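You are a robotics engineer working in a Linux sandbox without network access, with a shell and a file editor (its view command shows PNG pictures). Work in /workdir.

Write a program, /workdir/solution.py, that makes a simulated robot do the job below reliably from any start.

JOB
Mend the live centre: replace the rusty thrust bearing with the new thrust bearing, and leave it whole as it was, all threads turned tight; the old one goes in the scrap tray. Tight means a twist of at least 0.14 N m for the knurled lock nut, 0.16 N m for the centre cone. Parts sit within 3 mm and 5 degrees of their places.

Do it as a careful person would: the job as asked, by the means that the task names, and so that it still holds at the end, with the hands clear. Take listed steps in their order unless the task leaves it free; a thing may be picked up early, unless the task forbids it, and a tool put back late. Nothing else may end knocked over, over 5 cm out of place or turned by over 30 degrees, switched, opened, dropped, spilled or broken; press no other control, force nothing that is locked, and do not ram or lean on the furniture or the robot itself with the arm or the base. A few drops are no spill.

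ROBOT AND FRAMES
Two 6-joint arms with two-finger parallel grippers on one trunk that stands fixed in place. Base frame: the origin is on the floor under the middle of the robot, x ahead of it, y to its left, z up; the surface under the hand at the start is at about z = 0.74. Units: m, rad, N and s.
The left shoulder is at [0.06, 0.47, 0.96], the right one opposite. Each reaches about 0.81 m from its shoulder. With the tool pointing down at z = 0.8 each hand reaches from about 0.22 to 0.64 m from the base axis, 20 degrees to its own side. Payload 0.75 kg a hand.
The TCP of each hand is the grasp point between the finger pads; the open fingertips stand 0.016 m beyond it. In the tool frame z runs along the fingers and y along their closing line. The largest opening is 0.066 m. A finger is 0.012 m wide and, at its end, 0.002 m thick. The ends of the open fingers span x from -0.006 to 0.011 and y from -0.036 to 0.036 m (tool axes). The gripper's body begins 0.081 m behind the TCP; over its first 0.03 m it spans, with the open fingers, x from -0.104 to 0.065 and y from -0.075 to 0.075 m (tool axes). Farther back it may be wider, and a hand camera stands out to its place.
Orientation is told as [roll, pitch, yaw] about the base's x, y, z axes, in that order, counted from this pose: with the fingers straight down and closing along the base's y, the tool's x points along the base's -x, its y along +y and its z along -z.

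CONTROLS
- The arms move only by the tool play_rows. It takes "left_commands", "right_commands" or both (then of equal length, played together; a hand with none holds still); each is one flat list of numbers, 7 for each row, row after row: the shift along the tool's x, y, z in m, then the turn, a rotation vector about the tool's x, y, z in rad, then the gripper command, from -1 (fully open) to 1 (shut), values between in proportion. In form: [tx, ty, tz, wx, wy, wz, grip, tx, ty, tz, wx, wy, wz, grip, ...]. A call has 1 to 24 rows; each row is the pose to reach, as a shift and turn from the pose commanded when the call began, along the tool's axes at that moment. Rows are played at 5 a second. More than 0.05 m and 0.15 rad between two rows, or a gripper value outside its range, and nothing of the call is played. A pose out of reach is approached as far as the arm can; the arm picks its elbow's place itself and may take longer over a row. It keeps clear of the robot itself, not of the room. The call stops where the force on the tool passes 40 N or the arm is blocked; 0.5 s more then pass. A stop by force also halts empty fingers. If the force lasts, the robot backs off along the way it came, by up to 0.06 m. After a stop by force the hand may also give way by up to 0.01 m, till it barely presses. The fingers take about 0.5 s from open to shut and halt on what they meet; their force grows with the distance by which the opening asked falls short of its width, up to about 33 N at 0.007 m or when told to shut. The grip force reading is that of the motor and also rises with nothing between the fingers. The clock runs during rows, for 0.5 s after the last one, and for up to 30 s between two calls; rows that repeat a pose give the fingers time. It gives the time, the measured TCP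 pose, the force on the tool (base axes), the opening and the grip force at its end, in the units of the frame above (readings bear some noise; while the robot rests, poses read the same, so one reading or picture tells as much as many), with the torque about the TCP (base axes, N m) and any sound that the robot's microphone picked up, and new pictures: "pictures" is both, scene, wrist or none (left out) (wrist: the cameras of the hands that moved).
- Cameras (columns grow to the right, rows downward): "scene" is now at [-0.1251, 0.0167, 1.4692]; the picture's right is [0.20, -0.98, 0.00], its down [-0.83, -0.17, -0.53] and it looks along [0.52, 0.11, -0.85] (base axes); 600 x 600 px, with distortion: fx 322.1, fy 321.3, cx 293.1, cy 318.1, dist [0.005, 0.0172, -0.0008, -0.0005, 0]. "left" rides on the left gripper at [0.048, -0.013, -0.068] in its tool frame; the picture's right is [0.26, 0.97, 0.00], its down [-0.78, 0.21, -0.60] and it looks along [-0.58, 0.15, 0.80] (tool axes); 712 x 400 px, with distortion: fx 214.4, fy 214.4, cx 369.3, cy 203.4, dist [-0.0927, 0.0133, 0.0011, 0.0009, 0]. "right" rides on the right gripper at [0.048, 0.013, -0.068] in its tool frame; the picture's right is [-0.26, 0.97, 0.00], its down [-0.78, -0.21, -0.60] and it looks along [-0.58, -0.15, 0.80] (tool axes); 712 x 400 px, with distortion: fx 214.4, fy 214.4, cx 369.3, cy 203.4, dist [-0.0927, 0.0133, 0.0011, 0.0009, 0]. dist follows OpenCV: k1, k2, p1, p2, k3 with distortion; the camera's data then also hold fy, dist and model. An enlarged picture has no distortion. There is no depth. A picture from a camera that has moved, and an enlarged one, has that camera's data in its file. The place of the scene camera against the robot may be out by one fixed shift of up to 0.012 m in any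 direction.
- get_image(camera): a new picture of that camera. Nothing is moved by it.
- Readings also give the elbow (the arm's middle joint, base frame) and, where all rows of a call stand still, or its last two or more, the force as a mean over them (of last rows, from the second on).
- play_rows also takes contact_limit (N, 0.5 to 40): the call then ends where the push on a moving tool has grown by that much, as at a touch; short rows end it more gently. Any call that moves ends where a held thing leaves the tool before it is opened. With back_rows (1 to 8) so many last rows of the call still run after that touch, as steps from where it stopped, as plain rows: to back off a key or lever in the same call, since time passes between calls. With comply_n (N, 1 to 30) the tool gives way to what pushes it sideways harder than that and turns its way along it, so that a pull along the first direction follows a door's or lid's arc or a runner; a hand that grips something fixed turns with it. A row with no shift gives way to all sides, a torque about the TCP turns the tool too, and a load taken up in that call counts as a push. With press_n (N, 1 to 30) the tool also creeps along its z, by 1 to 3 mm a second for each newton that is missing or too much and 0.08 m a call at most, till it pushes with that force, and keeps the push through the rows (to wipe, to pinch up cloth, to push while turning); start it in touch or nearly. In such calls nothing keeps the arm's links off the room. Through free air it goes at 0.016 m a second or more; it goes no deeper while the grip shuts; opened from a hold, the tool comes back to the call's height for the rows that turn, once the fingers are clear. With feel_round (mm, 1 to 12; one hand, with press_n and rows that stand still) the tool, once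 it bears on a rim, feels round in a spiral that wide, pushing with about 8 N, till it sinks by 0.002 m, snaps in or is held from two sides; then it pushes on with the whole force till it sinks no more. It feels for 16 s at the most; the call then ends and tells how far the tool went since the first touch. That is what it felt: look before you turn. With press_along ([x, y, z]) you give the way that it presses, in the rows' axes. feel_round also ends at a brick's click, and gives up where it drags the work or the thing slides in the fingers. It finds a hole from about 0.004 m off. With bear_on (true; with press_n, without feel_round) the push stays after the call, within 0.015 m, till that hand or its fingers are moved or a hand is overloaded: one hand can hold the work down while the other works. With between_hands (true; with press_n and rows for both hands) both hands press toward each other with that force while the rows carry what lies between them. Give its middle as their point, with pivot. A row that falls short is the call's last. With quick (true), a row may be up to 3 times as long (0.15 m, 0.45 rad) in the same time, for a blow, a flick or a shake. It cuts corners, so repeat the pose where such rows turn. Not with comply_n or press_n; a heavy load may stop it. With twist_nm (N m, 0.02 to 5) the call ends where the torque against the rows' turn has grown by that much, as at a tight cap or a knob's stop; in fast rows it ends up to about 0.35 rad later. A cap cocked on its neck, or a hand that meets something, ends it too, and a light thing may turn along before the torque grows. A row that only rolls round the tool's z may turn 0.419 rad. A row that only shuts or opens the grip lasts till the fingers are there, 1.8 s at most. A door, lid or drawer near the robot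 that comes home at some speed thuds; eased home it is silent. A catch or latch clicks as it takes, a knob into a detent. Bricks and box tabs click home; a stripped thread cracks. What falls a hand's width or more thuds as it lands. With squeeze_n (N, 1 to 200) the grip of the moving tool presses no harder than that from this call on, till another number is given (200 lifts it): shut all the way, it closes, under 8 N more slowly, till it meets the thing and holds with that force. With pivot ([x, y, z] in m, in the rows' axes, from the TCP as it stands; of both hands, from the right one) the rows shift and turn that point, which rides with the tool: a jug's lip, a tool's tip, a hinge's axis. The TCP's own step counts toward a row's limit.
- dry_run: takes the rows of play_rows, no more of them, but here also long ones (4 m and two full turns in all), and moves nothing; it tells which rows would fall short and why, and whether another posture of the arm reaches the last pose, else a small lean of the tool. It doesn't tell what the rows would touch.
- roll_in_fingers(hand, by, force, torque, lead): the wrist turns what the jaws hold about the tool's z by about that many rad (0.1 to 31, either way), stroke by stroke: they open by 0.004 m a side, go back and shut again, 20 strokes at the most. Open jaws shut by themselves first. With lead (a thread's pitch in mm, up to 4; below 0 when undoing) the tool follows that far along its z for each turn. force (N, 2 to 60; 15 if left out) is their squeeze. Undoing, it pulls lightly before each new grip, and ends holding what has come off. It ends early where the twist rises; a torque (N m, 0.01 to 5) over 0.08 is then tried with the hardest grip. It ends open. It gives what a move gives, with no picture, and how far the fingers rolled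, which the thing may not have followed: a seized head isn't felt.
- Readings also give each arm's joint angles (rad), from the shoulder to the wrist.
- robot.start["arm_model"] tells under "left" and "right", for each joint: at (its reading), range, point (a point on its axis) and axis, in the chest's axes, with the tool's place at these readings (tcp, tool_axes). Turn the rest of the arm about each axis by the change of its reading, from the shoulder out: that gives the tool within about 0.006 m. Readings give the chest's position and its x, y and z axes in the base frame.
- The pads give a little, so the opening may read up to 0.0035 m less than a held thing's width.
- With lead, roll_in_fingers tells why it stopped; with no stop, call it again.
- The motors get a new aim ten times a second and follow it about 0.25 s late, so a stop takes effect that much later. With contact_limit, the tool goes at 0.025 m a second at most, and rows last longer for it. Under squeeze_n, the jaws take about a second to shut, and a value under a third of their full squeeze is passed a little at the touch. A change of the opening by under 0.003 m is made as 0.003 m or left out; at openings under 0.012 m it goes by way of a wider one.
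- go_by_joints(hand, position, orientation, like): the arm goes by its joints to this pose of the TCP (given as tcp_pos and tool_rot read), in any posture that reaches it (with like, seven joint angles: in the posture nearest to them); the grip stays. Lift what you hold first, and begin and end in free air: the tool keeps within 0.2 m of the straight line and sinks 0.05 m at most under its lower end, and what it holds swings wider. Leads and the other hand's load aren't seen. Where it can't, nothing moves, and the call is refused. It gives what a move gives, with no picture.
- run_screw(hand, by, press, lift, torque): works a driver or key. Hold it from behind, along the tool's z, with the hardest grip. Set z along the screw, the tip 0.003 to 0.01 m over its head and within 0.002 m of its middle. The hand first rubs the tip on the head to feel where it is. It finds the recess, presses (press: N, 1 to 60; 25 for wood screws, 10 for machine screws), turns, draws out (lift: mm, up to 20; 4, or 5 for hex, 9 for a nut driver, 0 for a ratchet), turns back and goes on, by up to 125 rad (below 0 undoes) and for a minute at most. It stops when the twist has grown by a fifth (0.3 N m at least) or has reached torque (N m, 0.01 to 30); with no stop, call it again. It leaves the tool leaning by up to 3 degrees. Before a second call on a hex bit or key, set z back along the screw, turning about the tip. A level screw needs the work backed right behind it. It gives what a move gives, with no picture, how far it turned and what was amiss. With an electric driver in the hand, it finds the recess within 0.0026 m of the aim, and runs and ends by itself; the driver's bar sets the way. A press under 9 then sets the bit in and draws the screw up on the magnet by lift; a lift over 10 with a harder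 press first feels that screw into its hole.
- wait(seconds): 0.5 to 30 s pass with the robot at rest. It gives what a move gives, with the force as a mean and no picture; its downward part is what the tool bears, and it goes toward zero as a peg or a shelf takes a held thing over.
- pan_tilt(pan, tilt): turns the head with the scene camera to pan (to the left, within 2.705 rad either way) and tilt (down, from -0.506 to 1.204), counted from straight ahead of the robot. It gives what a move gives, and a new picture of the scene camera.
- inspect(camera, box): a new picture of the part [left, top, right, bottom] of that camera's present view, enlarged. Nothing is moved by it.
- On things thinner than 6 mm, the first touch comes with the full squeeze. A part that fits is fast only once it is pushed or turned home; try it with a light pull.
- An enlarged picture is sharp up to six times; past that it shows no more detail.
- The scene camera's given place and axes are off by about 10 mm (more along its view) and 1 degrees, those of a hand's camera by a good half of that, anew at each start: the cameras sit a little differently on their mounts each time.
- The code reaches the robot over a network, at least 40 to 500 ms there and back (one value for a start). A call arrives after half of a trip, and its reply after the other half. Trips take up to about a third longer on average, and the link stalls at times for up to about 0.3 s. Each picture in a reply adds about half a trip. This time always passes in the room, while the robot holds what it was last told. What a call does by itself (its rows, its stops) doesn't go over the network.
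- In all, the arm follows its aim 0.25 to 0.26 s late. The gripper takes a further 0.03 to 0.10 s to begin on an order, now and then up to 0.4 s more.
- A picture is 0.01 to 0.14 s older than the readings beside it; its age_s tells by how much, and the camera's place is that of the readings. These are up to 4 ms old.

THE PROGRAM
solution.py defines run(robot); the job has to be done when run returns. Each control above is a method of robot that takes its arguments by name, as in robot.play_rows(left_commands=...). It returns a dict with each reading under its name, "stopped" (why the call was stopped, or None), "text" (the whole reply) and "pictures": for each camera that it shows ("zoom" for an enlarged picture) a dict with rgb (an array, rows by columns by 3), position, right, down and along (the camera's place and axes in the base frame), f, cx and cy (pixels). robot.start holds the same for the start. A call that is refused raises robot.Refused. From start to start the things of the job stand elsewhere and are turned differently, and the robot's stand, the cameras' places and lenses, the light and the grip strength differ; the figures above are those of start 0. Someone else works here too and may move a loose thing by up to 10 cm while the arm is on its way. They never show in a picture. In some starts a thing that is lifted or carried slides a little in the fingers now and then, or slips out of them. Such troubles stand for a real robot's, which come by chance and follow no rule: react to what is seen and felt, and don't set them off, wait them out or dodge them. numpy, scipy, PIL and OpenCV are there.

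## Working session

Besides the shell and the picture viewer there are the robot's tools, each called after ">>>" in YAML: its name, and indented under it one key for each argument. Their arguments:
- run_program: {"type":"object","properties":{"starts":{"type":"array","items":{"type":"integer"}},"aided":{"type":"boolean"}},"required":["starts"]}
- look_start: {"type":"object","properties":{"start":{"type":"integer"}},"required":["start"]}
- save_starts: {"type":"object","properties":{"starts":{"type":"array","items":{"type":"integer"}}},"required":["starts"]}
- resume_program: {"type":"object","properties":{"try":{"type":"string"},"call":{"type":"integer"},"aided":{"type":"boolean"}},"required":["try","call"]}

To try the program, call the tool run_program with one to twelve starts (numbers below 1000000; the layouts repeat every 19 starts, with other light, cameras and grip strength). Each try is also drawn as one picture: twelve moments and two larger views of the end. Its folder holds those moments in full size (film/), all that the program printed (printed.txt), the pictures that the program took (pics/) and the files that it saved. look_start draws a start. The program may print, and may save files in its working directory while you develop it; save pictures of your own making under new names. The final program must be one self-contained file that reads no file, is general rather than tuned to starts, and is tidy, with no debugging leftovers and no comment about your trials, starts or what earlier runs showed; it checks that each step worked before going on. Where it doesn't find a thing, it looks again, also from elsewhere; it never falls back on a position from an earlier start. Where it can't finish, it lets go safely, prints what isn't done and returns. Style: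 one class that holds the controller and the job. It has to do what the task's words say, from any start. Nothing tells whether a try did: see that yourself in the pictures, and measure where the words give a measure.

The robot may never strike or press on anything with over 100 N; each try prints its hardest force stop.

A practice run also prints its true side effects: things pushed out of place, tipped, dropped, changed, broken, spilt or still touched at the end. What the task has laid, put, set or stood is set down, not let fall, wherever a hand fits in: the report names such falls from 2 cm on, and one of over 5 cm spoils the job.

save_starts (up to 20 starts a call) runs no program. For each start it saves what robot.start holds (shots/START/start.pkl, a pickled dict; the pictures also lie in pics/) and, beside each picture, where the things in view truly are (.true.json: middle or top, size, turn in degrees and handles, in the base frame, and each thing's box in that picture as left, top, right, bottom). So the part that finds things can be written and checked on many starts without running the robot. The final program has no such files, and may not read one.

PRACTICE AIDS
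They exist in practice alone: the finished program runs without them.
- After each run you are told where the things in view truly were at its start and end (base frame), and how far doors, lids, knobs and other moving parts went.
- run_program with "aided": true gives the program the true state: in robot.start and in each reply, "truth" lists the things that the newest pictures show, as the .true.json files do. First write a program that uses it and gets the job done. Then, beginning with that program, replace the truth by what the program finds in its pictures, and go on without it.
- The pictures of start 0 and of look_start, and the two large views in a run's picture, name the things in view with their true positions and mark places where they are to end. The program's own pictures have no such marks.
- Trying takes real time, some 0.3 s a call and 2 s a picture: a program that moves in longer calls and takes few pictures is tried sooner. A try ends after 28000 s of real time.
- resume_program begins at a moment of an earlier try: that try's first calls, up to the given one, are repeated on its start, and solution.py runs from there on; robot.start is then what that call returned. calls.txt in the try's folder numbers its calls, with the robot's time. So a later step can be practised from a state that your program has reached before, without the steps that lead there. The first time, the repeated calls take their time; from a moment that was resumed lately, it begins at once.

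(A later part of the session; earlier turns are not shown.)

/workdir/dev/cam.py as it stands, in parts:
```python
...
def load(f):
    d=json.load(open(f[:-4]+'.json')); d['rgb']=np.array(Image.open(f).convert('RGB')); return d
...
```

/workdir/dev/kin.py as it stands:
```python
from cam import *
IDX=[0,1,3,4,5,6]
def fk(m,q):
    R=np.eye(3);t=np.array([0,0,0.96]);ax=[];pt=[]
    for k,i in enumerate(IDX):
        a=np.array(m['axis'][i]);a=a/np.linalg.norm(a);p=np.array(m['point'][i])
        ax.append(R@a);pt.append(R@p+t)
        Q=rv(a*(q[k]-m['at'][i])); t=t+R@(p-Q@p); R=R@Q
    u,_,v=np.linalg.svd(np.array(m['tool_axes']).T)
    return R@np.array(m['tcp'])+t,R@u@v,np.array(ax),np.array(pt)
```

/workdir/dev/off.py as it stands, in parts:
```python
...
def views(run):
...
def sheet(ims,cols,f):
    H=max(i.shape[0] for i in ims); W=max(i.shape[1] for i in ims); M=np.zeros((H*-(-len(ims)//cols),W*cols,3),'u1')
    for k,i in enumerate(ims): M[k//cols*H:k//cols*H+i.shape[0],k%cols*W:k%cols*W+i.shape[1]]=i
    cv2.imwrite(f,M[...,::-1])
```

```bash
cd /workdir; for f in e9 e10 e11 e12 e13 e14; do echo "## $f"; cat dev/$f.py; done; cat dev/cam.py; nproc; free -g
```

```text
## e9
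def go(j, tap):
    h = 'left'; c = j.plate[:3, 3] * [1, 1, 0]
    def pic(name):
        j.look('scene', [c + [0.04, 0.04, 0.92], c + [-0.04, -0.04, 0.8]]); return tr(j, name)
    yaw = -0.7
    t = np.array([0.309, 0.144, 0.74])
    j.move(h, upright([0.309, 0.144, 0.9], -0.9))
    hold = j.pick(h, NEW, t, 2.4 - np.pi); show(j, 'picked')
    j.shift(h, UP * 0.16); j.move(h, upright(c + UP * 0.915, yaw))
    hold = j.measure_hold(h, NEW, hold); tr(j, 'thrust bearing')
    R = upright(c, yaw)[:3, :3]
    for d in ((0, 0), (0.0015, 0), (0, 0.002), (-0.003, 0), (0, -0.004), (0, 0)):
        goal = frame(c + [d[0], d[1], 0.887] - R @ hold[:3, 3], R)
        j.align(h, goal, tries=3); show(j, 'over %s' % (d,))
        j.shift(h, -UP * 0.075, step=0.004, contact_limit=5); show(j, 'down'); pic('thrust bearing')
        hold = j.measure_hold(h, NEW, hold); j.locate(h); print('    part', apply(j.tool(h), hold[:3, 3]))
        j.shift(h, UP * (0.92 - j.tool(h)[2, 3]), step=0.006); hold = j.measure_hold(h, NEW, hold)
## e10
def go(j, tap):
    h = 'left'; c = j.plate[:3, 3] * [1, 1, 0]
    def pic(name):
        j.look('scene', [c + [0.04, 0.04, 0.92], c + [-0.04, -0.04, 0.8]]); return tr(j, name)
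    yaw = -0.7; R = upright(c, yaw)[:3, :3]
    def over(part, hold, name):
        hold = j.measure_hold(h, part, hold)
        j.align(h, frame(c + [0, 0, 0.886] - R @ hold[:3, 3], R), tries=5); show(j, 'over')
        j.shift(h, -UP * (0.896 - part.seat), step=0.004, contact_limit=6); show(j, 'down'); pic(name)
        return hold
    def leave(part):
        j.set_opening(h, 2 * part.radius + 0.014); j.look_at_part(h, part, frame(c + UP * part.seat), [0.001, 0.001, 0.004, 0, 0, 0]); j.shift(h, UP * (0.92 - j.tool(h)[2, 3]), step=0.01); show(j, 'up')
    hold = over(NEW, frame([0.002, 0, 0.018], FINGERS_DOWN), 'thrust bearing'); leave(NEW)
    for part, place, name in ((SPACER, [0.383, 0.388, 0.759], 'brass spacer'), (BALL, [0.432, 0.318, 0.744], 'sealed ball bearing'), (NUT, [0.379, 0.318, 0.744], 'knurled lock nut')):
        j.move(h, upright(place[:2] + [0.92], -0.3)); show(j, 'above')
        hold = j.pick(h, part._replace(hold=0.0205) if part is SPACER else part, np.array(place), -0.3); show(j, 'picked')
        j.shift(h, UP * (0.92 - j.tool(h)[2, 3])); show(j, 'lifted'); j.move(h, upright(c + UP * 0.92, yaw)); show(j, 'there')
        hold = over(part, hold, name)
        if part is not NUT: leave(part)
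## e11
def go(j, tap):
    h = 'left'; c = j.plate[:3, 3] * [1, 1, 0]; name = 'knurled lock nut'
    def pic(name):
        j.look('scene', [c + [0.04, 0.04, 0.92], c + [-0.04, -0.04, 0.8]]); return tr(j, name)
    def j6(): return j.state[h + '_joint angles'][6]
    print(j6())
    j.spin(h, 2.8, rise=-0.004); show(j, 'first'); pic(name); print(j6())
    for k in range(9):
        j.set_opening(h, 0.04); j.spin(h, -5.6, pace=0.41); j.set_opening(h, 0); show(j, 'shut')
        r = j.spin(h, 5.6, rise=-0.0013, pace=0.41, twist_nm=0.08); show(j, 'turned'); pic(name); print(j6(), r['text'][:60] if r['stopped'] else '')
        if r['stopped']:
            break
    for k in range(14):
        r = j.spin(h, 0.025); show(j, 'tight'); print(j6(), [l for l in r['text'].split('\n') if 'sound' in l or 'heard' in l])
    pic(name)
## e12
def go(j, tap):
    h = 'left'; c = j.plate[:3, 3] * [1, 1, 0]; name = 'knurled lock nut'
    def pic(name):
        j.look('scene', [c + [0.04, 0.04, 0.92], c + [-0.04, -0.04, 0.8]]); return tr(j, name)
    def j6(): return j.state[h + '_joint angles'][6]
    j.set_opening(h, 0.044); j.spin(h, -3.3, pace=0.41); j.set_opening(h, 0); show(j, 'shut'); pic(name)
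    r = j.spin(h, 5.0, twist_nm=0.1, pace=0.3); show(j, 'run'); pic(name); a = j6(); print(a)
    for k in range(20):
        r = j.call('play_rows', left_commands=[0, 0, 0, 0, 0, 0.02, 1] * 2)
        print('lag', round(j6() - a + 0.02 * (k + 1), 3), r['left_ft_torque'][2], r['left_tcp_pos'][2], r['left_gripper_width'], [l for l in r['text'].split('\n') if 'sound' in l or 'micro' in l])
        if k % 4 == 3: pic(name)
## e13
def go(j, tap):
    h = 'left'; c = j.plate[:3, 3] * [1, 1, 0]; name = 'centre cone'; part = CONE._replace(hold=0.036)
    def pic(name):
        j.look('scene', [c + [0.04, 0.04, 0.96], c + [-0.04, -0.04, 0.8]]); return tr(j, name)
    def j6(): return j.state[h + '_joint angles'][6]
    yaw = -0.7; R = upright(c, yaw)[:3, :3]
    j.set_opening(h, 0.046); j.shift(h, UP * 0.04); j.spin(h, j6())
    j.move(h, upright([0.483, 0.428, 0.92], -0.2))
    hold = j.pick(h, part, np.array([0.483, 0.428, 0.744]), -0.2); show(j, 'picked'); print(hold[:3, 3])
    j.shift(h, UP * (0.935 - j.tool(h)[2, 3])); show(j, 'lifted'); hold = j.measure_hold(h, part, hold); j.move(h, upright(c + UP * 0.935, yaw)); show(j, 'there')
    hold = j.measure_hold(h, part, hold)
    j.align(h, frame(c + [0, 0, 0.887] - R @ hold[:3, 3], R), tries=5); show(j, 'over'); pic(name)
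    for k in range(4):
        z = j.tool(h)[2, 3]
        j.shift(h, -UP * (z - 0.036 - 0.808), step=0.004, contact_limit=6); show(j, 'down'); pic(name)
        hold = j.measure_hold(h, part, hold); j.locate(h); print('    part', apply(j.tool(h), hold[:3, 3]))
        if j.tool(h)[2, 3] < 0.036 + 0.821: break
## e14
def go(j, tap):
    h = 'left'; c = j.plate[:3, 3] * [1, 1, 0]; name = 'centre cone'
    def pic(name):
        j.look('scene', [c + [0.04, 0.04, 0.92], c + [-0.04, -0.04, 0.8]]); return tr(j, name)
    def j6(): return j.state[h + '_joint angles'][6]
    j.spin(h, 2.7, rise=-0.003); show(j, 'first'); pic(name)
    for k in range(7):
        j.set_opening(h, 0.056); j.spin(h, -5.5, pace=0.41); j.set_opening(h, 0, 16); show(j, 'shut')
        r = j.spin(h, 5.5, rise=-0.0013, pace=0.35, twist_nm=0.1); show(j, 'turned'); pic(name)
        if r['stopped']: break
    j.set_opening(h, 0); a = j6()
    for k in range(8):
        r = j.call('play_rows', left_commands=[0, 0, 0, 0, 0, 0.012, 1] * 2)
        print('lag', round(j6() - a + 0.012 * (k + 1), 3), r['left_ft_torque'][2], r['left_tcp_pos'][2], r['left_gripper_width'], [l for l in r['text'].split('\n') if 'sound' in l or 'micro' in l])
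    pic(name); j.spin(h, -0.05); j.set_opening(h, 0.06); j.spin(h, j6())
    j.dbg = lambda *a: None
    for z, x, yaw in ((0.849, 0, -0.7), (0.856, 0.002, -0.2), (0.846, -0.003, -1.3), (0.87, 0, -0.7), (0.89, 0, -0.2), (0.93, 0, -0.7)):
        j.move(h, upright(c + [x, 0, z], yaw)); j.locate(h)
        j.look_at_part(h, CONE, frame(c + UP * CONE.seat), [0.002, 0.002, 0, 0, 0, 0]); print('view', tap.n)
    del j.dbg
import json,numpy as np,cv2,pickle
from PIL import Image
from scipy.spatial.transform import Rotation as Rot
np.set_printoptions(precision=4,suppress=True,linewidth=160)
def load(f):
    d=json.load(open(f[:-4]+'.json')); d['rgb']=np.array(Image.open(f).convert('RGB')); return d
def Rc(d):
    R=np.array([d['right'],d['down'],d['along']]).T; u,_,v=np.linalg.svd(R); return u@v
def K(d): return np.array([[d['f'],0,d['cx']],[0,d.get('fy',d['f']),d['cy']],[0,0,1.]])
def dist(d): return np.array(d.get('dist',[0]*5),float)
def rays(d,px):
    n=cv2.undistortPoints(np.array(px,float).reshape(-1,1,2),K(d),dist(d)).reshape(-1,2)
    return np.c_[n,np.ones(len(n))]@Rc(d).T
def hit(d,px,z):
    r=rays(d,px);p=np.array(d['position']);return p+r*((z-p[2])/r[:,2])[:,None]
def proj(d,P,R=None,p=None):
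    R=Rc(d) if R is None else R; p=np.array(d['position']) if p is None else p
    return cv2.projectPoints((np.array(P,float).reshape(-1,3)-p)@R,np.zeros(3),np.zeros(3),K(d),dist(d))[0].reshape(-1,2)
import glob
def runlog(run):
    """list of (n,name,kw,reading,{cam:picture},last full reading)"""
    L=pickle.load(open(f'{run}/log.pkl','rb')); fs=sorted(f for f in glob.glob(f'{run}/pics/*.png'))
    groups={}
    for f in fs:
        b=f.split('/')[-1][:-4]; groups.setdefault(int(b.split('_')[0]),{})[b.split('_')[1]]=f
    keys=sorted(groups); withp=[e for e in L if e[3]['cams']]; keys=keys[len(keys)-len(withp):]
    m={e[0]:groups[k] for e,k in zip(withp,keys)}; out=[]; last=None
    for n,name,kw,d in L:
        if 'left_tcp_pos' in d: last=d
        out.append((n,name,kw,d,m.get(n,{}),last))
    return out
DOWN = np.diag([-1., 1., -1.])
def rpy(r): return Rot.from_euler('xyz', r).as_matrix() @ DOWN
def rv(v): return Rot.from_rotvec(v).as_matrix()
def vec(R): return Rot.from_matrix(R).as_rotvec()
def rectify(d,c,z,half,res,R=None,p=None):
    n=int(half/res); g=np.arange(-n,n+1)*res; X,Y=np.meshgrid(g,g)
    R=Rc(d) if R is None else R; p=np.array(d['position']) if p is None else p
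    q=(np.stack([X+c[0],Y+c[1],X*0+z],-1)-p)@R
    u=(d['cx']+d['f']*q[...,0]/q[...,2]).astype('f4'); v=(d['cy']+d['f']*q[...,1]/q[...,2]).astype('f4')
    return cv2.remap(d['rgb'],u,v,cv2.INTER_CUBIC),u,v
def screws(d,c,z=0.755,R=None,p=None):
    res=0.0003
    im,u,v=rectify(d,c,z,0.11,res,R,p)
    g=cv2.GaussianBlur(im.astype('f4').mean(2),(0,0),1.2); L=np.log(g+12)
    ring=None
    for a in np.arange(12)*np.pi/6:
        s=cv2.warpAffine(L,np.array([[1,0,0.0031/res*np.cos(a)],[0,1,0.0031/res*np.sin(a)]]),L.shape[::-1])
        ring=s if ring is None else np.minimum(ring,s)
    r=cv2.GaussianBlur(ring-L,(0,0),1.0)
    ys,xs=np.nonzero((r==cv2.dilate(r,np.ones((15,15))))&(r>0.3))
    out=[]
    for y,x in zip(ys,xs):
        cx,cy=float(x),float(y); yy,xx=np.mgrid[-10:11,-10:11]; rr=np.hypot(xx,yy)
        for _ in range(3):
            P=cv2.getRectSubPix(g,(21,21),(cx,cy)); lo=P[rr<2].mean(); hi=np.median(P[(rr>8.5)&(rr<10.5)])
            w=np.clip(((lo+0.65*(hi-lo))-P)/(0.4*(hi-lo)+1e-6),0,1)*(rr<10)
            if w.sum()<1: break
            cx+=(w*xx).sum()/w.sum(); cy+=(w*yy).sum()/w.sum()
        n=(len(g)-1)/2
        out.append((c[0]+(cx-n)*res,c[1]+(cy-n)*res,cv2.getRectSubPix(u,(1,1),(cx,cy))[0,0],cv2.getRectSubPix(v,(1,1),(cx,cy))[0,0],r[y,x]))
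    return np.array(out).reshape(-1,5),im
2
               total        used        free      shared  buff/cache   available
Mem:               3           0           3           0           0           3
Swap:              0           0           0
```

View /workdir/start0/pics/000_scene.png

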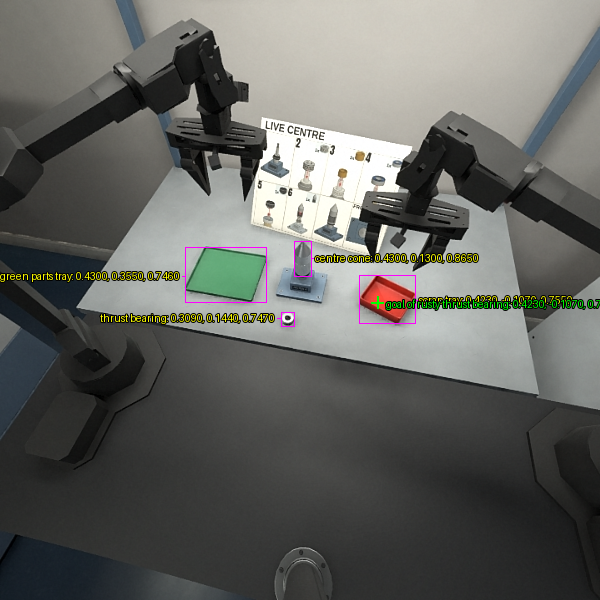

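```bash
cd /workdir; cat > /tmp/lay.py <<'E'
import sys,glob; sys.path.insert(0,'/workdir/dev')
from off import *
ims=[]
for s in range(19):
    run=('012' if s<10 else '013')+f'_start{s}'
    j,v=views(run)[4](); t=v.truth
    c=np.array(t['centre cone']['centre'][:2])
    f=lambda n:(np.array(t[n]['centre'][:2]).round(3),round(t[n]['yaw']))
    L=np.array([.06,.47]);R=np.array([.06,-.47])
    b=f('thrust bearing')[0]; sc=f('scrap tray')[0]
    print(s,c,'rL %.2f'%np.linalg.norm(c-L),'new',b,'L %.2f R %.2f'%(np.linalg.norm(b-L),np.linalg.norm(b-R)),'scrap',*f('scrap tray'),'L %.2f R %.2f'%(np.linalg.norm(sc-L),np.linalg.norm(sc-R)),'leaf',*f('leaflet'))
    ims.append(cv2.resize(v.rgb,(480,int(480*v.rgb.shape[0]/v.rgb.shape[1])),interpolation=cv2.INTER_AREA))
print(v.rgb.shape,v.f)
sheet(ims,4,'/tmp/s.png')
E
python3 /tmp/lay.py; grep -n "" runs/012_start0/calls.txt | cut -c1-200 | head -12; ls dev/e*.py; cat dev/e7.py dev/e8.py | head -60
```

```text
1:1 2.8 s play_rows
2:2 6.2 s play_rows
3:3 7.4 s pan_tilt
4:4 7.5 s inspect
5:5 7.7 s inspect
6:6 7.8 s inspect
7:7 8.0 s inspect
8:8 8.3 s inspect
dev/e1.py
dev/e10.py
dev/e11.py
dev/e12.py
dev/e13.py
dev/e14.py
dev/e2.py
dev/e3.py
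dev/e4.py
dev/e5.py
dev/e6.py
dev/e7.py
dev/e8.py
dev/e9.py
def go(j, tap):
    h = 'left'; c = j.plate[:3, 3] + [0, 0, 0.125]
    def at(z, x=0.0): return upright([c[0] + x, c[1], z])
    def pic(name):
        j.look('scene', [c + [0.04, 0.04, 0.06], c - [0.04, 0.04, 0.06]]); return tr(j, name)
    def hand_pic():
        j.look(h, apply(j.tool(h), [[0.025, 0.028, 0.025], [-0.022, -0.028, 0], [-0.022, 0.028, 0], [0.025, -0.028, 0.025]]))
    def unscrew(name, strokes, w):
        j.spin(h, 2.6)
        for k in range(strokes):
            j.set_opening(h, 0); show(j, 'shut')
            j.spin(h, -4.48, rise=0.001)
            z = j.tool(h)[2, 3]
            r = j.shift(h, UP * 0.025, step=0.004, contact_limit=4); show(j, 'pull'); hand_pic(); tr(j, name)
            if not r['stopped']: j.spin(h, 1.88); return True
            j.set_opening(h, w); j.spin(h, 4.48)
            j.align(h, frame([c[0], c[1], 0.8825 + 0.001 * k], upright(c, -2.6)[:3, :3]), tries=1)
    def park(name, dx, dy, bottom, top):
        j.shift(h, UP * (top - j.tool(h)[2, 3]), step=0.006); show(j, 'lifted'); hand_pic(); j.locate(h); tr(j, name)
        if j.opening(h) < 0.01: raise Unfinished
        j.move(h, upright([c[0] + dx, c[1] + dy, top])); j.move(h, upright([c[0] + dx, c[1] + dy, 0.744 + bottom + 0.02])); show(j, 'over'); hand_pic(); tr(j, name)
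        j.shift(h, -UP * 0.04, step=0.003, contact_limit=4); show(j, 'down')
        j.set_opening(h, 0.048); j.shift(h, UP * 0.04)
        j.look(h, [[c[0] + dx + a, c[1] + dy + b, 0.75] for a in (-.04, .04) for b in (-.04, .04)]); tr(j, name)
        j.shift(h, UP * (0.92 - j.tool(h)[2, 3]))
    j.move(h, at(0.915)); j.set_opening(h, 0.048); j.align(h, at(0.915, 0.001), tries=1);  j.move(h, at(0.884, 0.001), step=0.01); j.align(h, at(0.8825, 0.001)); hand_pic()
    if not unscrew('knurled lock nut', 14, 0.045): return
    park('knurled lock nut', -0.05, 0.18, 0.019, 0.92)
    for name, zb, dx in (('sealed ball bearing', 0.8525, 0), ('brass spacer', 0.8385, 0.05), ('rusty thrust bearing', 0.8235, -0.05)):
        j.move(h, at(0.915, 0.002)); j.set_opening(h, 0.05); j.align(h, at(0.915, 0.002), tries=1); pic(name); j.move(h, at(zb + 0.02, 0.002), step=0.01); j.align(h, at(zb + 0.0185, 0.002)); hand_pic()
        j.set_opening(h, 0, 20); show(j, 'shut'); hand_pic(); tr(j, name)
        park(name, dx, 0.18 if name[0] != 'r' else 0.26, 0.0185, 0.92)
    j.move(h, at(0.915)); j.locate(h); pic('x')
    j.move(h, upright([c[0] - 0.09, c[1], 0.86], 0, 0.7)); j.locate(h); j.look(h, [c + [0.02, 0.03, 0.02], c - [0.02, 0.03, 0.07]])
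    j.move(h, at(0.93, -0.05))
def go(j, tap):
    j.move('left', upright([0.3, 0.5, 1.07])); j.move('right', upright([0.3, -0.4, 1.07]))
    j.lenses['scene'].update(j.call('pan_tilt', pan=0.2, tilt=0.92)['pictures']['scene'], rgb=None)
    def area(x0, x1, y0, y1): return [[x, y, TABLE] for x in (x0, x1) for y in (y0, y1)]
    j.look('scene', area(0.2, 0.72, -0.3, 0.6), 0)
    j.look('scene', area(0.22, 0.68, -0.25, 0.22), 0)
    j.look('scene', area(0.22, 0.68, 0.1, 0.57), 0)
    c = tap.truth['centre cone']['centre']
    j.look('scene', area(c[0] - 0.08, c[0] + 0.08, c[1] - 0.09, c[1] + 0.09), 0)
    c = tap.truth['thrust bearing']['centre']
    j.look('scene', area(c[0] - 0.03, c[0] + 0.03, c[1] - 0.03, c[1] + 0.03), 0)
    show(j)Traceback (most recent call last):
  File "/tmp/lay.py", line 11, in <module>
    print(s,c,'rL %.2f'%np.linalg.norm(c-L),'new',b,'L %.2f R %.2f'%(np.linalg.norm(b-L),np.linalg.norm(b-R)),'scrap',*f('scrap tray'),'L %.2f R %.2f'%(np.linalg.norm(sc-L),np.linalg.norm(sc-R)),'leaf',*f('leaflet'))
                                                                                                                                                                                                           ~^^^^^^^^^^^
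  File "/tmp/lay.py", line 8, in <lambda>
    f=lambda n:(np.array(t[n]['centre'][:2]).round(3),round(t[n]['yaw']))
                         ~^^^
KeyError: 'leaflet'
```

View /tmp/s.png

```text
The path /tmp/s.png does not exist. Please provide a valid path.
```

```bash
cd /workdir; python3 - <<'E'
import pickle
L=pickle.load(open('runs/012_start3/log.pkl','rb'))
for t in L[0][3]['truth']: print(t)
E
ls shots | head -30; ls shots/3 shots/3/pics; cat shots/3/pics/000_scene.true.json | head -c 1500
```

```text
{'name': 'thrust bearing', 'centre': [0.546, 0.111, 0.747], 'size': [0.032, 0.032, 0.015], 'yaw': 99.0, 'tilt': 0, 'foot_top_z': [0.74, 0.755]}
{'name': 'centre cone', 'centre': [0.48, 0.18, 0.865], 'size': [0.042, 0.042, 0.104], 'yaw': -90.0, 'tilt': 0, 'foot_top_z': [0.813, 0.917]}
{'name': 'scrap tray', 'top': [0.451, -0.072, 0.744], 'size': [0.104, 0.084], 'yaw': 47.0}
{'name': 'scrap tray', 'centre': [0.451, -0.072, 0.755], 'size': [0.12, 0.1, 0.03], 'yaw': 47.0, 'tilt': 0, 'foot_top_z': [0.74, 0.77]}
{'name': 'green parts tray', 'centre': [0.48, 0.405, 0.746], 'size': [0.2, 0.17, 0.012], 'yaw': -90.0, 'tilt': 0, 'foot_top_z': [0.74, 0.752]}
0
1
10
11
12
13
14
15
16
17
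18
2
3
4
5
6
7
8
9
shots/3:
pics
start.pkl

shots/3/pics:
000_left.json
000_left.png
000_left.true.json
000_right.json
000_right.png
000_right.true.json
000_scene.json
000_scene.png
000_scene.true.json
{"time_s": 0.0, "things": [{"name": "thrust bearing", "centre": [0.546, 0.111, 0.747], "size": [0.032, 0.032, 0.015], "yaw": 99.0, "tilt": 0, "foot_top_z": [0.74, 0.755], "box": [267, 317, 277, 328]}, {"name": "centre cone", "centre": [0.48, 0.18, 0.865], "size": [0.042, 0.042, 0.104], "yaw": -90.0, "tilt": 0, "foot_top_z": [0.813, 0.917], "box": [234, 297, 252, 330]}, {"name": "scrap tray", "top": [0.451, -0.072, 0.744], "size": [0.104, 0.084], "yaw": 47.0}, {"name": "scrap tray", "centre": [0.451, -0.072, 0.755], "size": [0.12, 0.1, 0.03], "yaw": 47.0, "tilt": 0, "foot_top_z": [0.74, 0.77], "box": [306, 326, 359, 372]}, {"name": "green parts tray", "centre": [0.48, 0.405, 0.746], "size": [0.2, 0.17, 0.012], "yaw": -90.0, "tilt": 0, "foot_top_z": [0.74, 0.752], "box": [130, 314, 212, 361]}]}
```

```bash
cd /workdir; sed -i "s/,'leaf',\*f('leaflet'))/,'leaf',*(f('leaflet') if 'leaflet' in t else ()))/" /tmp/lay.py; python3 /tmp/lay.py; grep -l leaflet shots/*/pics/*.true.json | wc -l; grep -h -o '"name": "leaflet"[^}]*' shots/*/pics/*.true.json | head -3
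```

```text
0 [0.43 0.13] rL 0.50 new [0.309 0.144] L 0.41 R 0.66 scrap [ 0.423 -0.107] 67 L 0.68 R 0.51 leaf
1 [0.43 0.18] rL 0.47 new [0.507 0.067] L 0.60 R 0.70 scrap [0.357 0.044] 9 L 0.52 R 0.59 leaf
2 [0.43 0.13] rL 0.50 new [0.536 0.045] L 0.64 R 0.70 scrap [ 0.445 -0.087] -126 L 0.68 R 0.54 leaf
3 [0.48 0.18] rL 0.51 new [0.546 0.111] L 0.60 R 0.76 scrap [ 0.451 -0.072] 47 L 0.67 R 0.56 leaf
4 [0.48 0.18] rL 0.51 new [ 0.393 -0.002] L 0.58 R 0.57 scrap [0.505 0.004] 2 L 0.64 R 0.65 leaf
5 [0.33 0.18] rL 0.40 new [0.267 0.001] L 0.51 R 0.51 scrap [ 0.41 -0.09] -90 L 0.66 R 0.52 leaf [0.603 0.24 ] -97
6 [0.48 0.13] rL 0.54 new [0.375 0.024] L 0.55 R 0.59 scrap [ 0.54  -0.005] -68 L 0.68 R 0.67 leaf
7 [0.38 0.13] rL 0.47 new [ 0.324 -0.084] L 0.61 R 0.47 scrap [ 0.46 -0.14] -90 L 0.73 R 0.52 leaf
8 [0.43 0.13] rL 0.50 new [ 0.397 -0.098] L 0.66 R 0.50 scrap [ 0.51 -0.14] -90 L 0.76 R 0.56 leaf
9 [0.33 0.18] rL 0.40 new [ 0.322 -0.042] L 0.58 R 0.50 scrap [ 0.41 -0.09] -90 L 0.66 R 0.52 leaf
10 [0.48 0.08] rL 0.57 new [ 0.597 -0.028] L 0.73 R 0.70 scrap [ 0.448 -0.077] -58 L 0.67 R 0.55 leaf
11 [0.48 0.18] rL 0.51 new [0.483 0.02 ] L 0.62 R 0.65 scrap [ 0.56 -0.09] -90 L 0.75 R 0.63 leaf
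12 [0.38 0.18] rL 0.43 new [0.356 0.005] L 0.55 R 0.56 scrap [ 0.46 -0.09] -90 L 0.69 R 0.55 leaf
13 [0.33 0.13] rL 0.43 new [0.337 0.014] L 0.53 R 0.56 scrap [ 0.41 -0.14] -90 L 0.70 R 0.48 leaf [0.598 0.162] -94
14 [0.33 0.18] rL 0.40 new [0.335 0.042] L 0.51 R 0.58 scrap [ 0.41 -0.09] -90 L 0.66 R 0.52 leaf [0.572 0.223] -89
15 [0.33 0.18] rL 0.40 new [ 0.276 -0.078] L 0.59 R 0.45 scrap [ 0.41 -0.09] -90 L 0.66 R 0.52 leaf [0.627 0.177] -86
16 [0.43 0.18] rL 0.47 new [0.331 0.101] L 0.46 R 0.63 scrap [0.476 0.018] 5 L 0.61 R 0.64 leaf
17 [0.43 0.18] rL 0.47 new [0.521 0.161] L 0.55 R 0.78 scrap [0.488 0.03 ] 47 L 0.61 R 0.66 leaf
18 [0.33 0.18] rL 0.40 new [0.46  0.153] L 0.51 R 0.74 scrap [0.387 0.047] -91 L 0.53 R 0.61 leaf
(600, 600, 3) 539.9
12
"name": "leaflet", "centre": [0.598, 0.162, 0.873], "size": [0.42, 0.193, 0.265], "yaw": -94.0, "tilt": 0, "foot_top_z": [0.74, 1.005], "box": [187, 151, 438, 341]
"name": "leaflet", "centre": [0.598, 0.162, 0.873], "size": [0.42, 0.193, 0.265], "yaw": -94.0, "tilt": 0, "foot_top_z": [0.74, 1.005], "box": [415, 150, 604, 346]
"name": "leaflet", "centre": [0.598, 0.162, 0.873], "size": [0.42, 0.193, 0.265], "yaw": -94.0, "tilt": 0, "foot_top_z": [0.74, 1.005], "box": [107, 212, 268, 325]
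```

View /tmp/s.png

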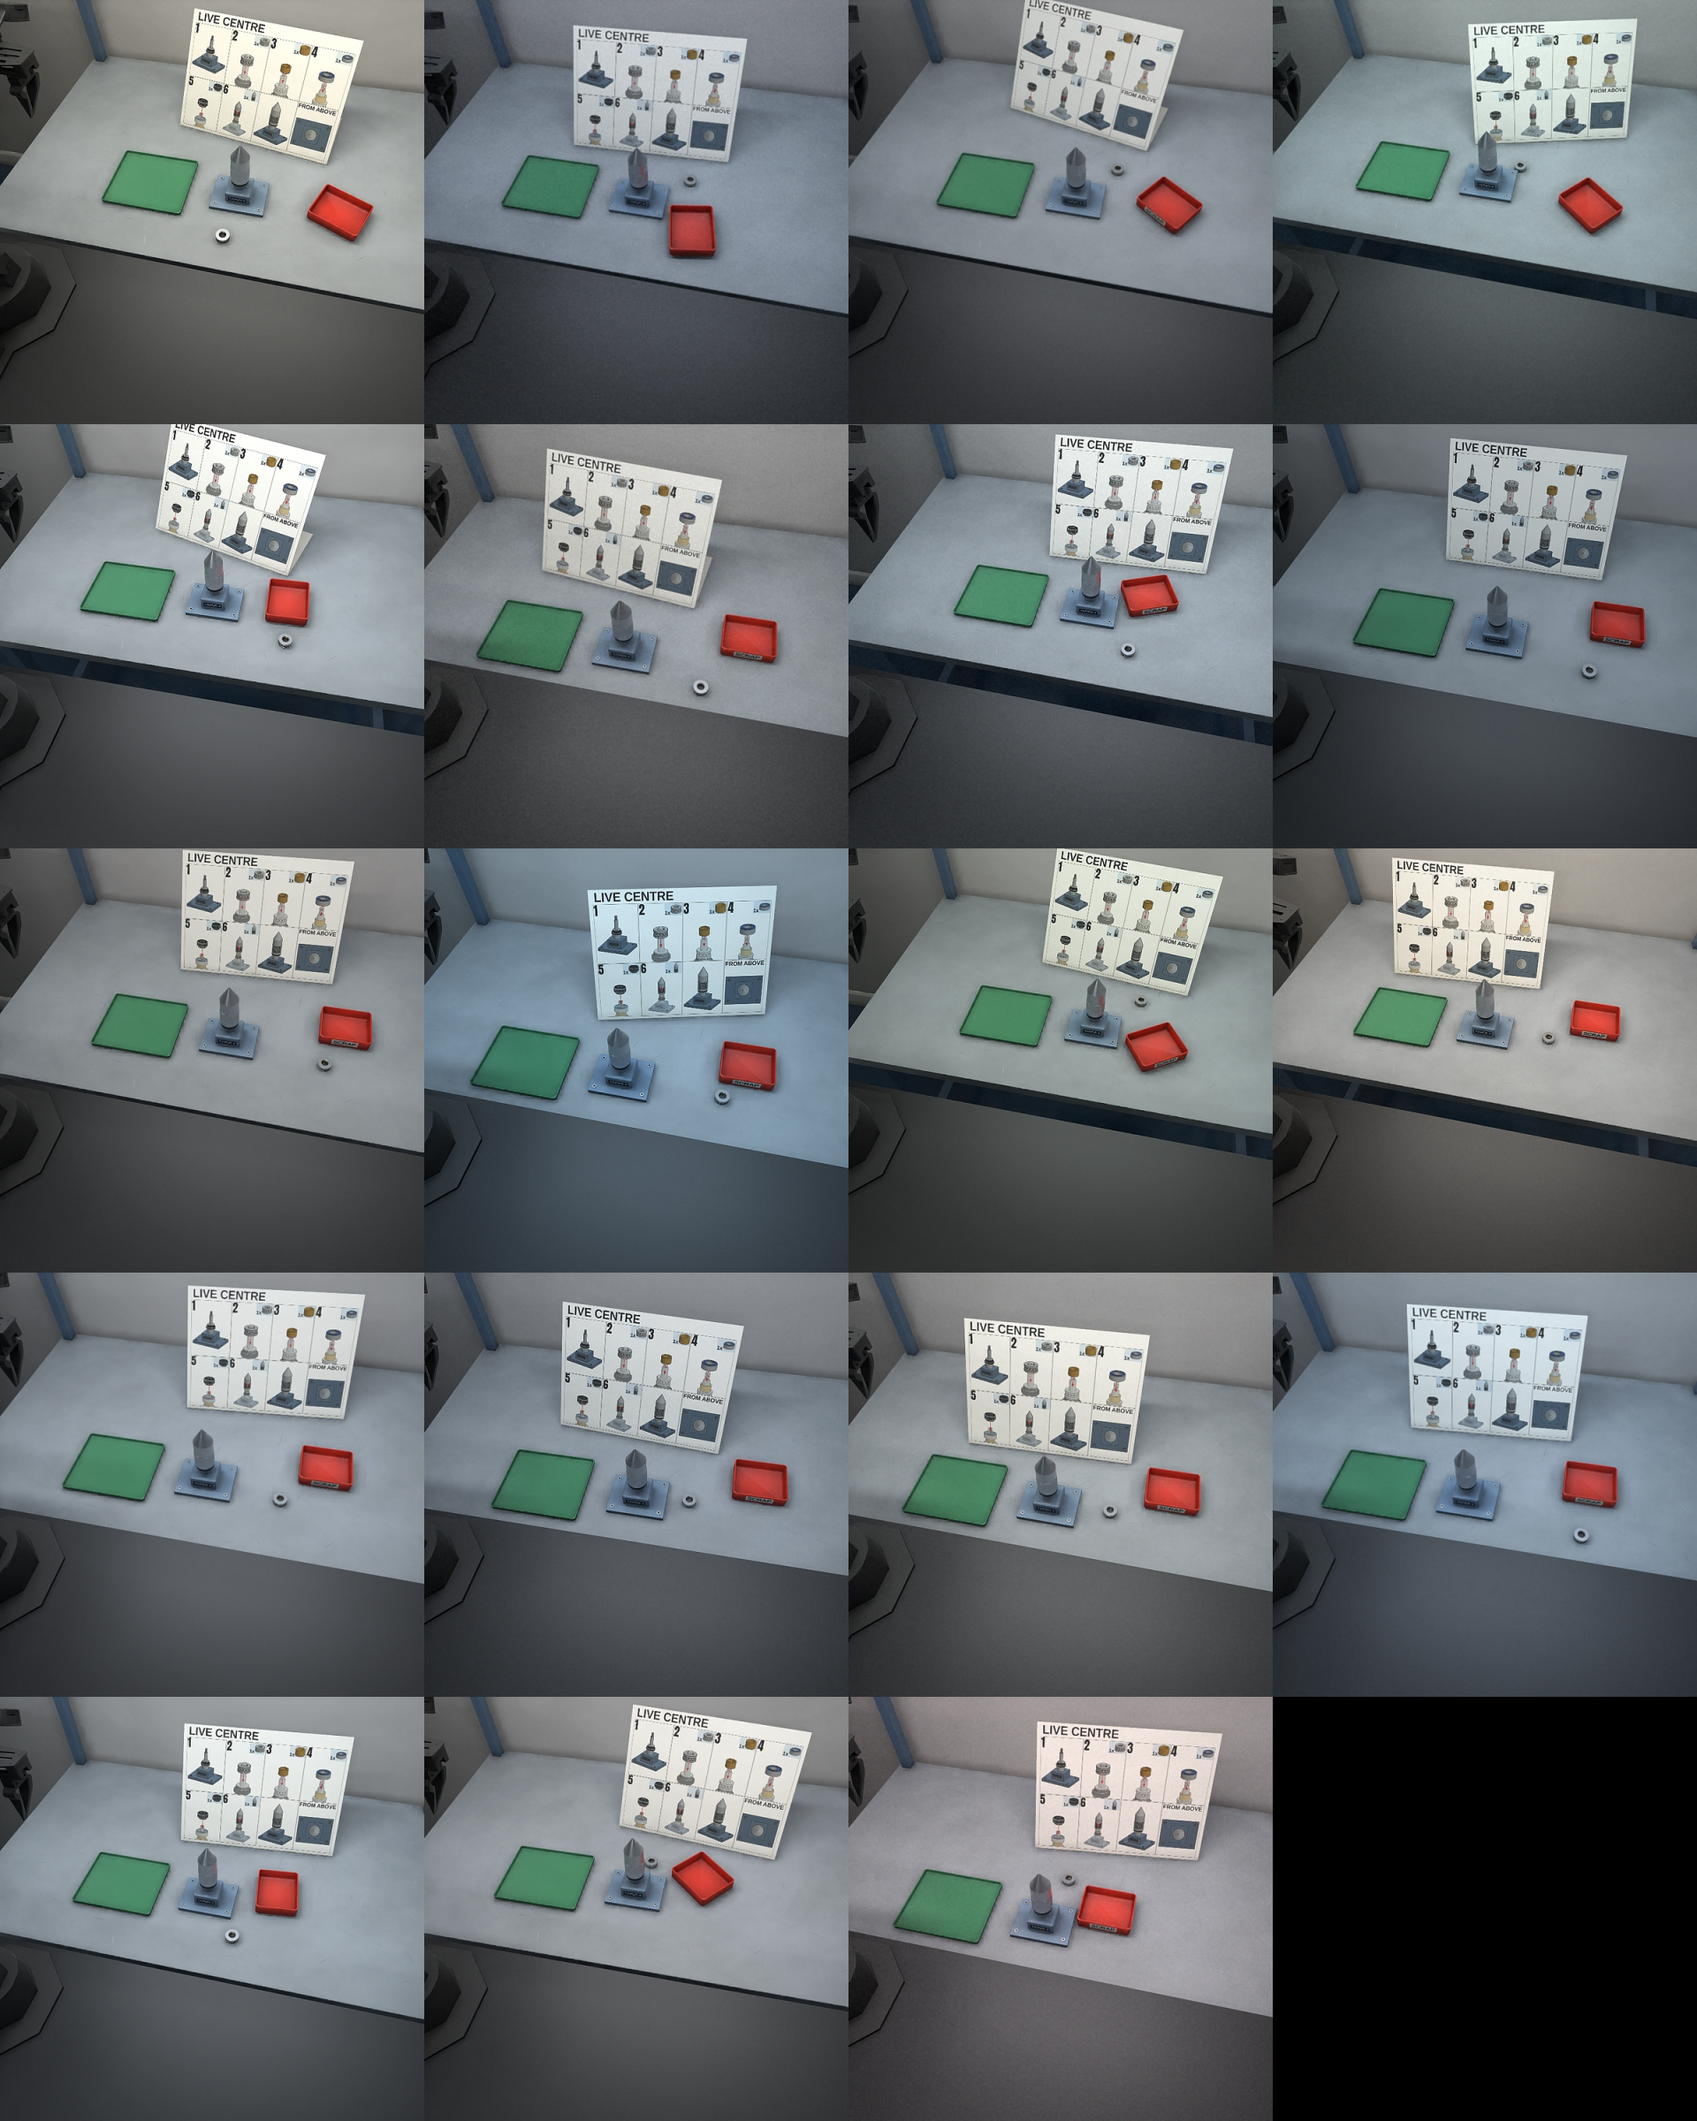

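```bash
cd /workdir; python3 - <<'E'
import pickle,numpy as np
np.set_printoptions(precision=3,suppress=True,linewidth=170)
for run in ('017_start0','018_start0','020_start0'):
    L=pickle.load(open(f'runs/{run}/log.pkl','rb')); print(run)
    out=[]
    for n,name,kw,d in L:
        if name=='play_rows':
            c=kw['left_commands']; out.append('%d:%+.3f g%.1f j6 %.3f Tz %+.2f%s'%(n,c[-2],c[-1],d['left_joint angles'][6],d['left_ft_torque'][2],' STOP' if d['stopped'] else ''))
    out=out[-44:] if run!='020_start0' else out[:36]
    for k in range(0,len(out),4): print(' | '.join(out[k:k+4]))
seen=set()
import glob
for f in glob.glob('runs/*/log.pkl'):
    try: L=pickle.load(open(f,'rb'))
    except Exception as e: continue
    for e in L:
        s=e[3].get('stopped')
        if s and s[:25] not in seen: seen.add(s[:25]); print(repr(s)); last=e[3]
print(last['text']); print([k for k in last])
E
```

```text
017_start0
540:+0.000 g-0.3 j6 -2.145 Tz -0.02 | 541:-4.000 g-0.3 j6 1.845 Tz +0.04 | 543:-0.041 g-0.3 j6 1.899 Tz +0.05 | 545:+0.012 g-0.3 j6 1.885 Tz +0.00
547:-0.004 g-0.3 j6 1.890 Tz +0.02 | 549:+0.000 g1.0 j6 1.890 Tz -0.01 | 551:+0.100 g1.0 j6 1.792 Tz +0.02 | 552:+0.100 g1.0 j6 1.696 Tz +0.05
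553:+0.100 g1.0 j6 1.593 Tz +0.04 | 555:+0.100 g1.0 j6 1.491 Tz +0.02 | 556:+0.100 g1.0 j6 1.395 Tz +0.06 | 557:+0.100 g1.0 j6 1.292 Tz +0.06
559:+0.100 g1.0 j6 1.196 Tz -0.01 | 560:+0.100 g1.0 j6 1.091 Tz +0.03 | 561:+0.100 g1.0 j6 0.993 Tz +0.02 | 563:+0.100 g1.0 j6 0.895 Tz +0.01
564:+0.100 g1.0 j6 0.794 Tz +0.03 | 565:+0.100 g1.0 j6 0.695 Tz +0.05 | 567:+0.100 g1.0 j6 0.593 Tz +0.05 | 568:+0.100 g1.0 j6 0.494 Tz +0.05
569:+0.100 g1.0 j6 0.394 Tz +0.04 | 571:+0.100 g1.0 j6 0.295 Tz +0.04 | 572:+0.100 g1.0 j6 0.192 Tz +0.02 | 573:+0.100 g1.0 j6 0.094 Tz +0.05
575:+0.100 g1.0 j6 -0.009 Tz +0.01 | 576:+0.100 g1.0 j6 -0.106 Tz -0.01 | 577:+0.100 g1.0 j6 -0.206 Tz +0.04 | 579:+0.100 g1.0 j6 -0.305 Tz -0.01
580:+0.100 g1.0 j6 -0.407 Tz +0.06 | 581:+0.100 g1.0 j6 -0.506 Tz +0.01
018_start0
583:+0.000 g-0.3 j6 -0.506 Tz -0.01 | 584:-3.300 g-0.3 j6 2.787 Tz +0.05 | 585:+0.000 g1.0 j6 2.787 Tz +0.00 | 587:+5.000 g1.0 j6 2.264 Tz -0.09 STOP
589:+0.020 g1.0 j6 2.264 Tz +0.04 | 590:+0.020 g1.0 j6 2.264 Tz +0.20 | 591:+0.020 g1.0 j6 2.253 Tz +0.27 | 592:+0.020 g1.0 j6 2.234 Tz +0.29
594:+0.020 g1.0 j6 2.215 Tz +0.26 | 595:+0.020 g1.0 j6 2.196 Tz +0.28 | 596:+0.020 g1.0 j6 2.176 Tz +0.29 | 597:+0.020 g1.0 j6 2.157 Tz +0.23
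599:+0.020 g1.0 j6 2.147 Tz +0.39 | 600:+0.020 g1.0 j6 2.142 Tz +0.49 | 601:+0.020 g1.0 j6 2.110 Tz +0.41 | 602:+0.020 g1.0 j6 2.087 Tz +0.43
604:+0.020 g1.0 j6 2.061 Tz +0.39 | 605:+0.020 g1.0 j6 2.044 Tz +0.35 | 606:+0.020 g1.0 j6 2.019 Tz +0.32 | 607:+0.020 g1.0 j6 1.997 Tz +0.31
609:+0.020 g1.0 j6 1.970 Tz +0.29 | 610:+0.020 g1.0 j6 1.955 Tz +0.30 | 611:+0.020 g1.0 j6 1.932 Tz +0.27 | 612:+0.020 g1.0 j6 1.911 Tz +0.26
020_start0
657:+2.700 g1.0 j6 -2.655 Tz +0.02 | 659:+0.000 g-0.7 j6 -2.656 Tz -0.02 | 660:-5.500 g-0.7 j6 2.822 Tz +0.05 | 661:+0.000 g1.0 j6 2.831 Tz +0.03
662:+5.500 g1.0 j6 -2.658 Tz +0.00 | 664:+0.000 g-0.7 j6 -2.665 Tz -0.03 | 665:-5.500 g-0.7 j6 2.829 Tz +0.04 | 666:+0.000 g1.0 j6 2.831 Tz +0.00
667:+5.500 g1.0 j6 -2.662 Tz +0.04 | 669:+0.000 g-0.7 j6 -2.670 Tz -0.01 | 670:-5.500 g-0.7 j6 2.826 Tz +0.01 | 671:+0.000 g1.0 j6 2.834 Tz -0.01
672:+5.500 g1.0 j6 -2.286 Tz -0.29 STOP | 674:+0.000 g1.0 j6 -2.279 Tz -0.26 | 675:+0.012 g1.0 j6 -2.279 Tz -0.17 | 676:+0.012 g1.0 j6 -2.279 Tz -0.07
677:+0.012 g1.0 j6 -2.279 Tz +0.04 | 678:+0.012 g1.0 j6 -2.279 Tz +0.16 | 679:+0.012 g1.0 j6 -2.279 Tz +0.23 | 680:+0.012 g1.0 j6 -2.288 Tz +0.28
681:+0.012 g1.0 j6 -2.295 Tz +0.31 | 682:+0.012 g1.0 j6 -2.311 Tz +0.33 | 684:-0.050 g1.0 j6 -2.309 Tz -0.08 | 685:+0.000 g-0.8 j6 -2.306 Tz -0.02
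686:-2.306 g-0.8 j6 0.003 Tz +0.02 | 687:-0.046 g-0.8 j6 0.049 Tz -0.05 | 690:-0.493 g-0.8 j6 0.536 Tz +0.01 | 693:+1.112 g-0.8 j6 -0.539 Tz -0.01
696:-0.617 g-0.8 j6 0.049 Tz +0.01 | 699:-0.496 g-0.8 j6 0.539 Tz -0.02 | 702:+0.514 g-0.8 j6 0.040 Tz -0.01
"stopped in row 20 (left hand): the force on the tool changed by as much as was asked; the commanded pose now lies on the row's line, as far along as the tool got"
"stopped in row 11 (left hand): the force on the tool changed by as much as was asked; the commanded pose now lies on the row's line, as far along as the tool got"
"stopped in row 10 (left hand): the force on the tool changed by as much as was asked; the commanded pose now lies on the row's line, as far along as the tool got"
"stopped in row 8 (left hand): the force on the tool changed by as much as was asked; the commanded pose now lies on the row's line, as far along as the tool got"
"stopped in row 13 (left hand): the force on the tool changed by as much as was asked; the commanded pose now lies on the row's line, as far along as the tool got"
'stopped in row 4 (left hand): the held thing left the tool; the commanded pose is now the measured one'
"stopped in row 12 (left hand): the force on the tool changed by as much as was asked; the commanded pose now lies on the row's line, as far along as the tool got"
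'stopped in row 6 (left hand): the held thing left the tool; the commanded pose is now the measured one'
'stopped in row 14 (left hand): the held thing left the tool; the commanded pose is now the measured one'
"stopped in row 9 (left hand): the force on the tool changed by as much as was asked; the commanded pose now lies on the row's line, as far along as the tool got"
'stopped in row 3 (left hand): the torque grew by the amount asked; the commanded pose is now the measured one'
"stopped in row 5 (left hand): the force on the tool changed by as much as was asked; the commanded pose now lies on the row's line, as far along as the tool got"
"stopped in row 17 (left hand): the force on the tool changed by as much as was asked; the commanded pose now lies on the row's line, as far along as the tool got"
"stopped in row 7 (left hand): the force on the tool changed by as much as was asked; the commanded pose now lies on the row's line, as far along as the tool got"
"stopped in row 18 (left hand): the force on the tool changed by as much as was asked; the commanded pose now lies on the row's line, as far along as the tool got"
'stopped in row 16 (left hand): the torque grew by the amount asked; the commanded pose is now the measured one'
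t: 976.0
left_tcp_pos: [0.4296, 0.1286, 0.8488]
left_tool_rot: [0.007, -0.009, -3.023]
left_force: [0.2, 0.1, 0.8]
left_ft_torque: [-0.3, -0.1, -0.29]
left_gripper_width: 0.0405
left_finger_force: 14.7
left_joint angles: [0.742, 0.639, 0.0, 1.332, 0.01, 1.171, -2.286]
left_elbow: [0.2272, 0.3172, 1.1651]
right_tcp_pos: [0.2994, -0.3506, 1.048]
right_tool_rot: [0.014, 0.0, 0.002]
right_force: [-0.3, 0.7, 0.9]
right_ft_torque: [0.0, 0.02, 0.02]
right_gripper_width: 0.0659
right_finger_force: 0.0
right_joint angles: [0.454, -0.305, 0.0, 1.93, 0.014, 1.511, 0.45]
right_elbow: [0.0301, -0.485, 1.2639]
left joints allow a turn about the tool's z of: [0.698, -5.236]
chest position: [-0.0, -0.0001, 0.96]
chest axes: [[1.0, 0.0, 0.0], [0.0, 1.0, 0.0], [0.0, 0.0, 1.0]]
head pan, tilt: [0.201, 1.009]
stopped in row 16 (left hand): the torque grew by the amount asked; the commanded pose is now the measured one
['stopped', 'text', 't', 'left_tcp_pos', 'left_tool_rot', 'left_force', 'left_ft_torque', 'left_gripper_width', 'left_finger_force', 'left_joint angles', 'left_elbow', 'right_tcp_pos', 'right_tool_rot', 'right_force', 'right_ft_torque', 'right_gripper_width', 'right_finger_force', 'right_joint angles', 'right_elbow', "left joints allow a turn about the tool's z of", 'chest position', 'chest axes', 'head pan, tilt', 'stopped in row 16 (left hand)', 'truth', 'cams', 'job']
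```

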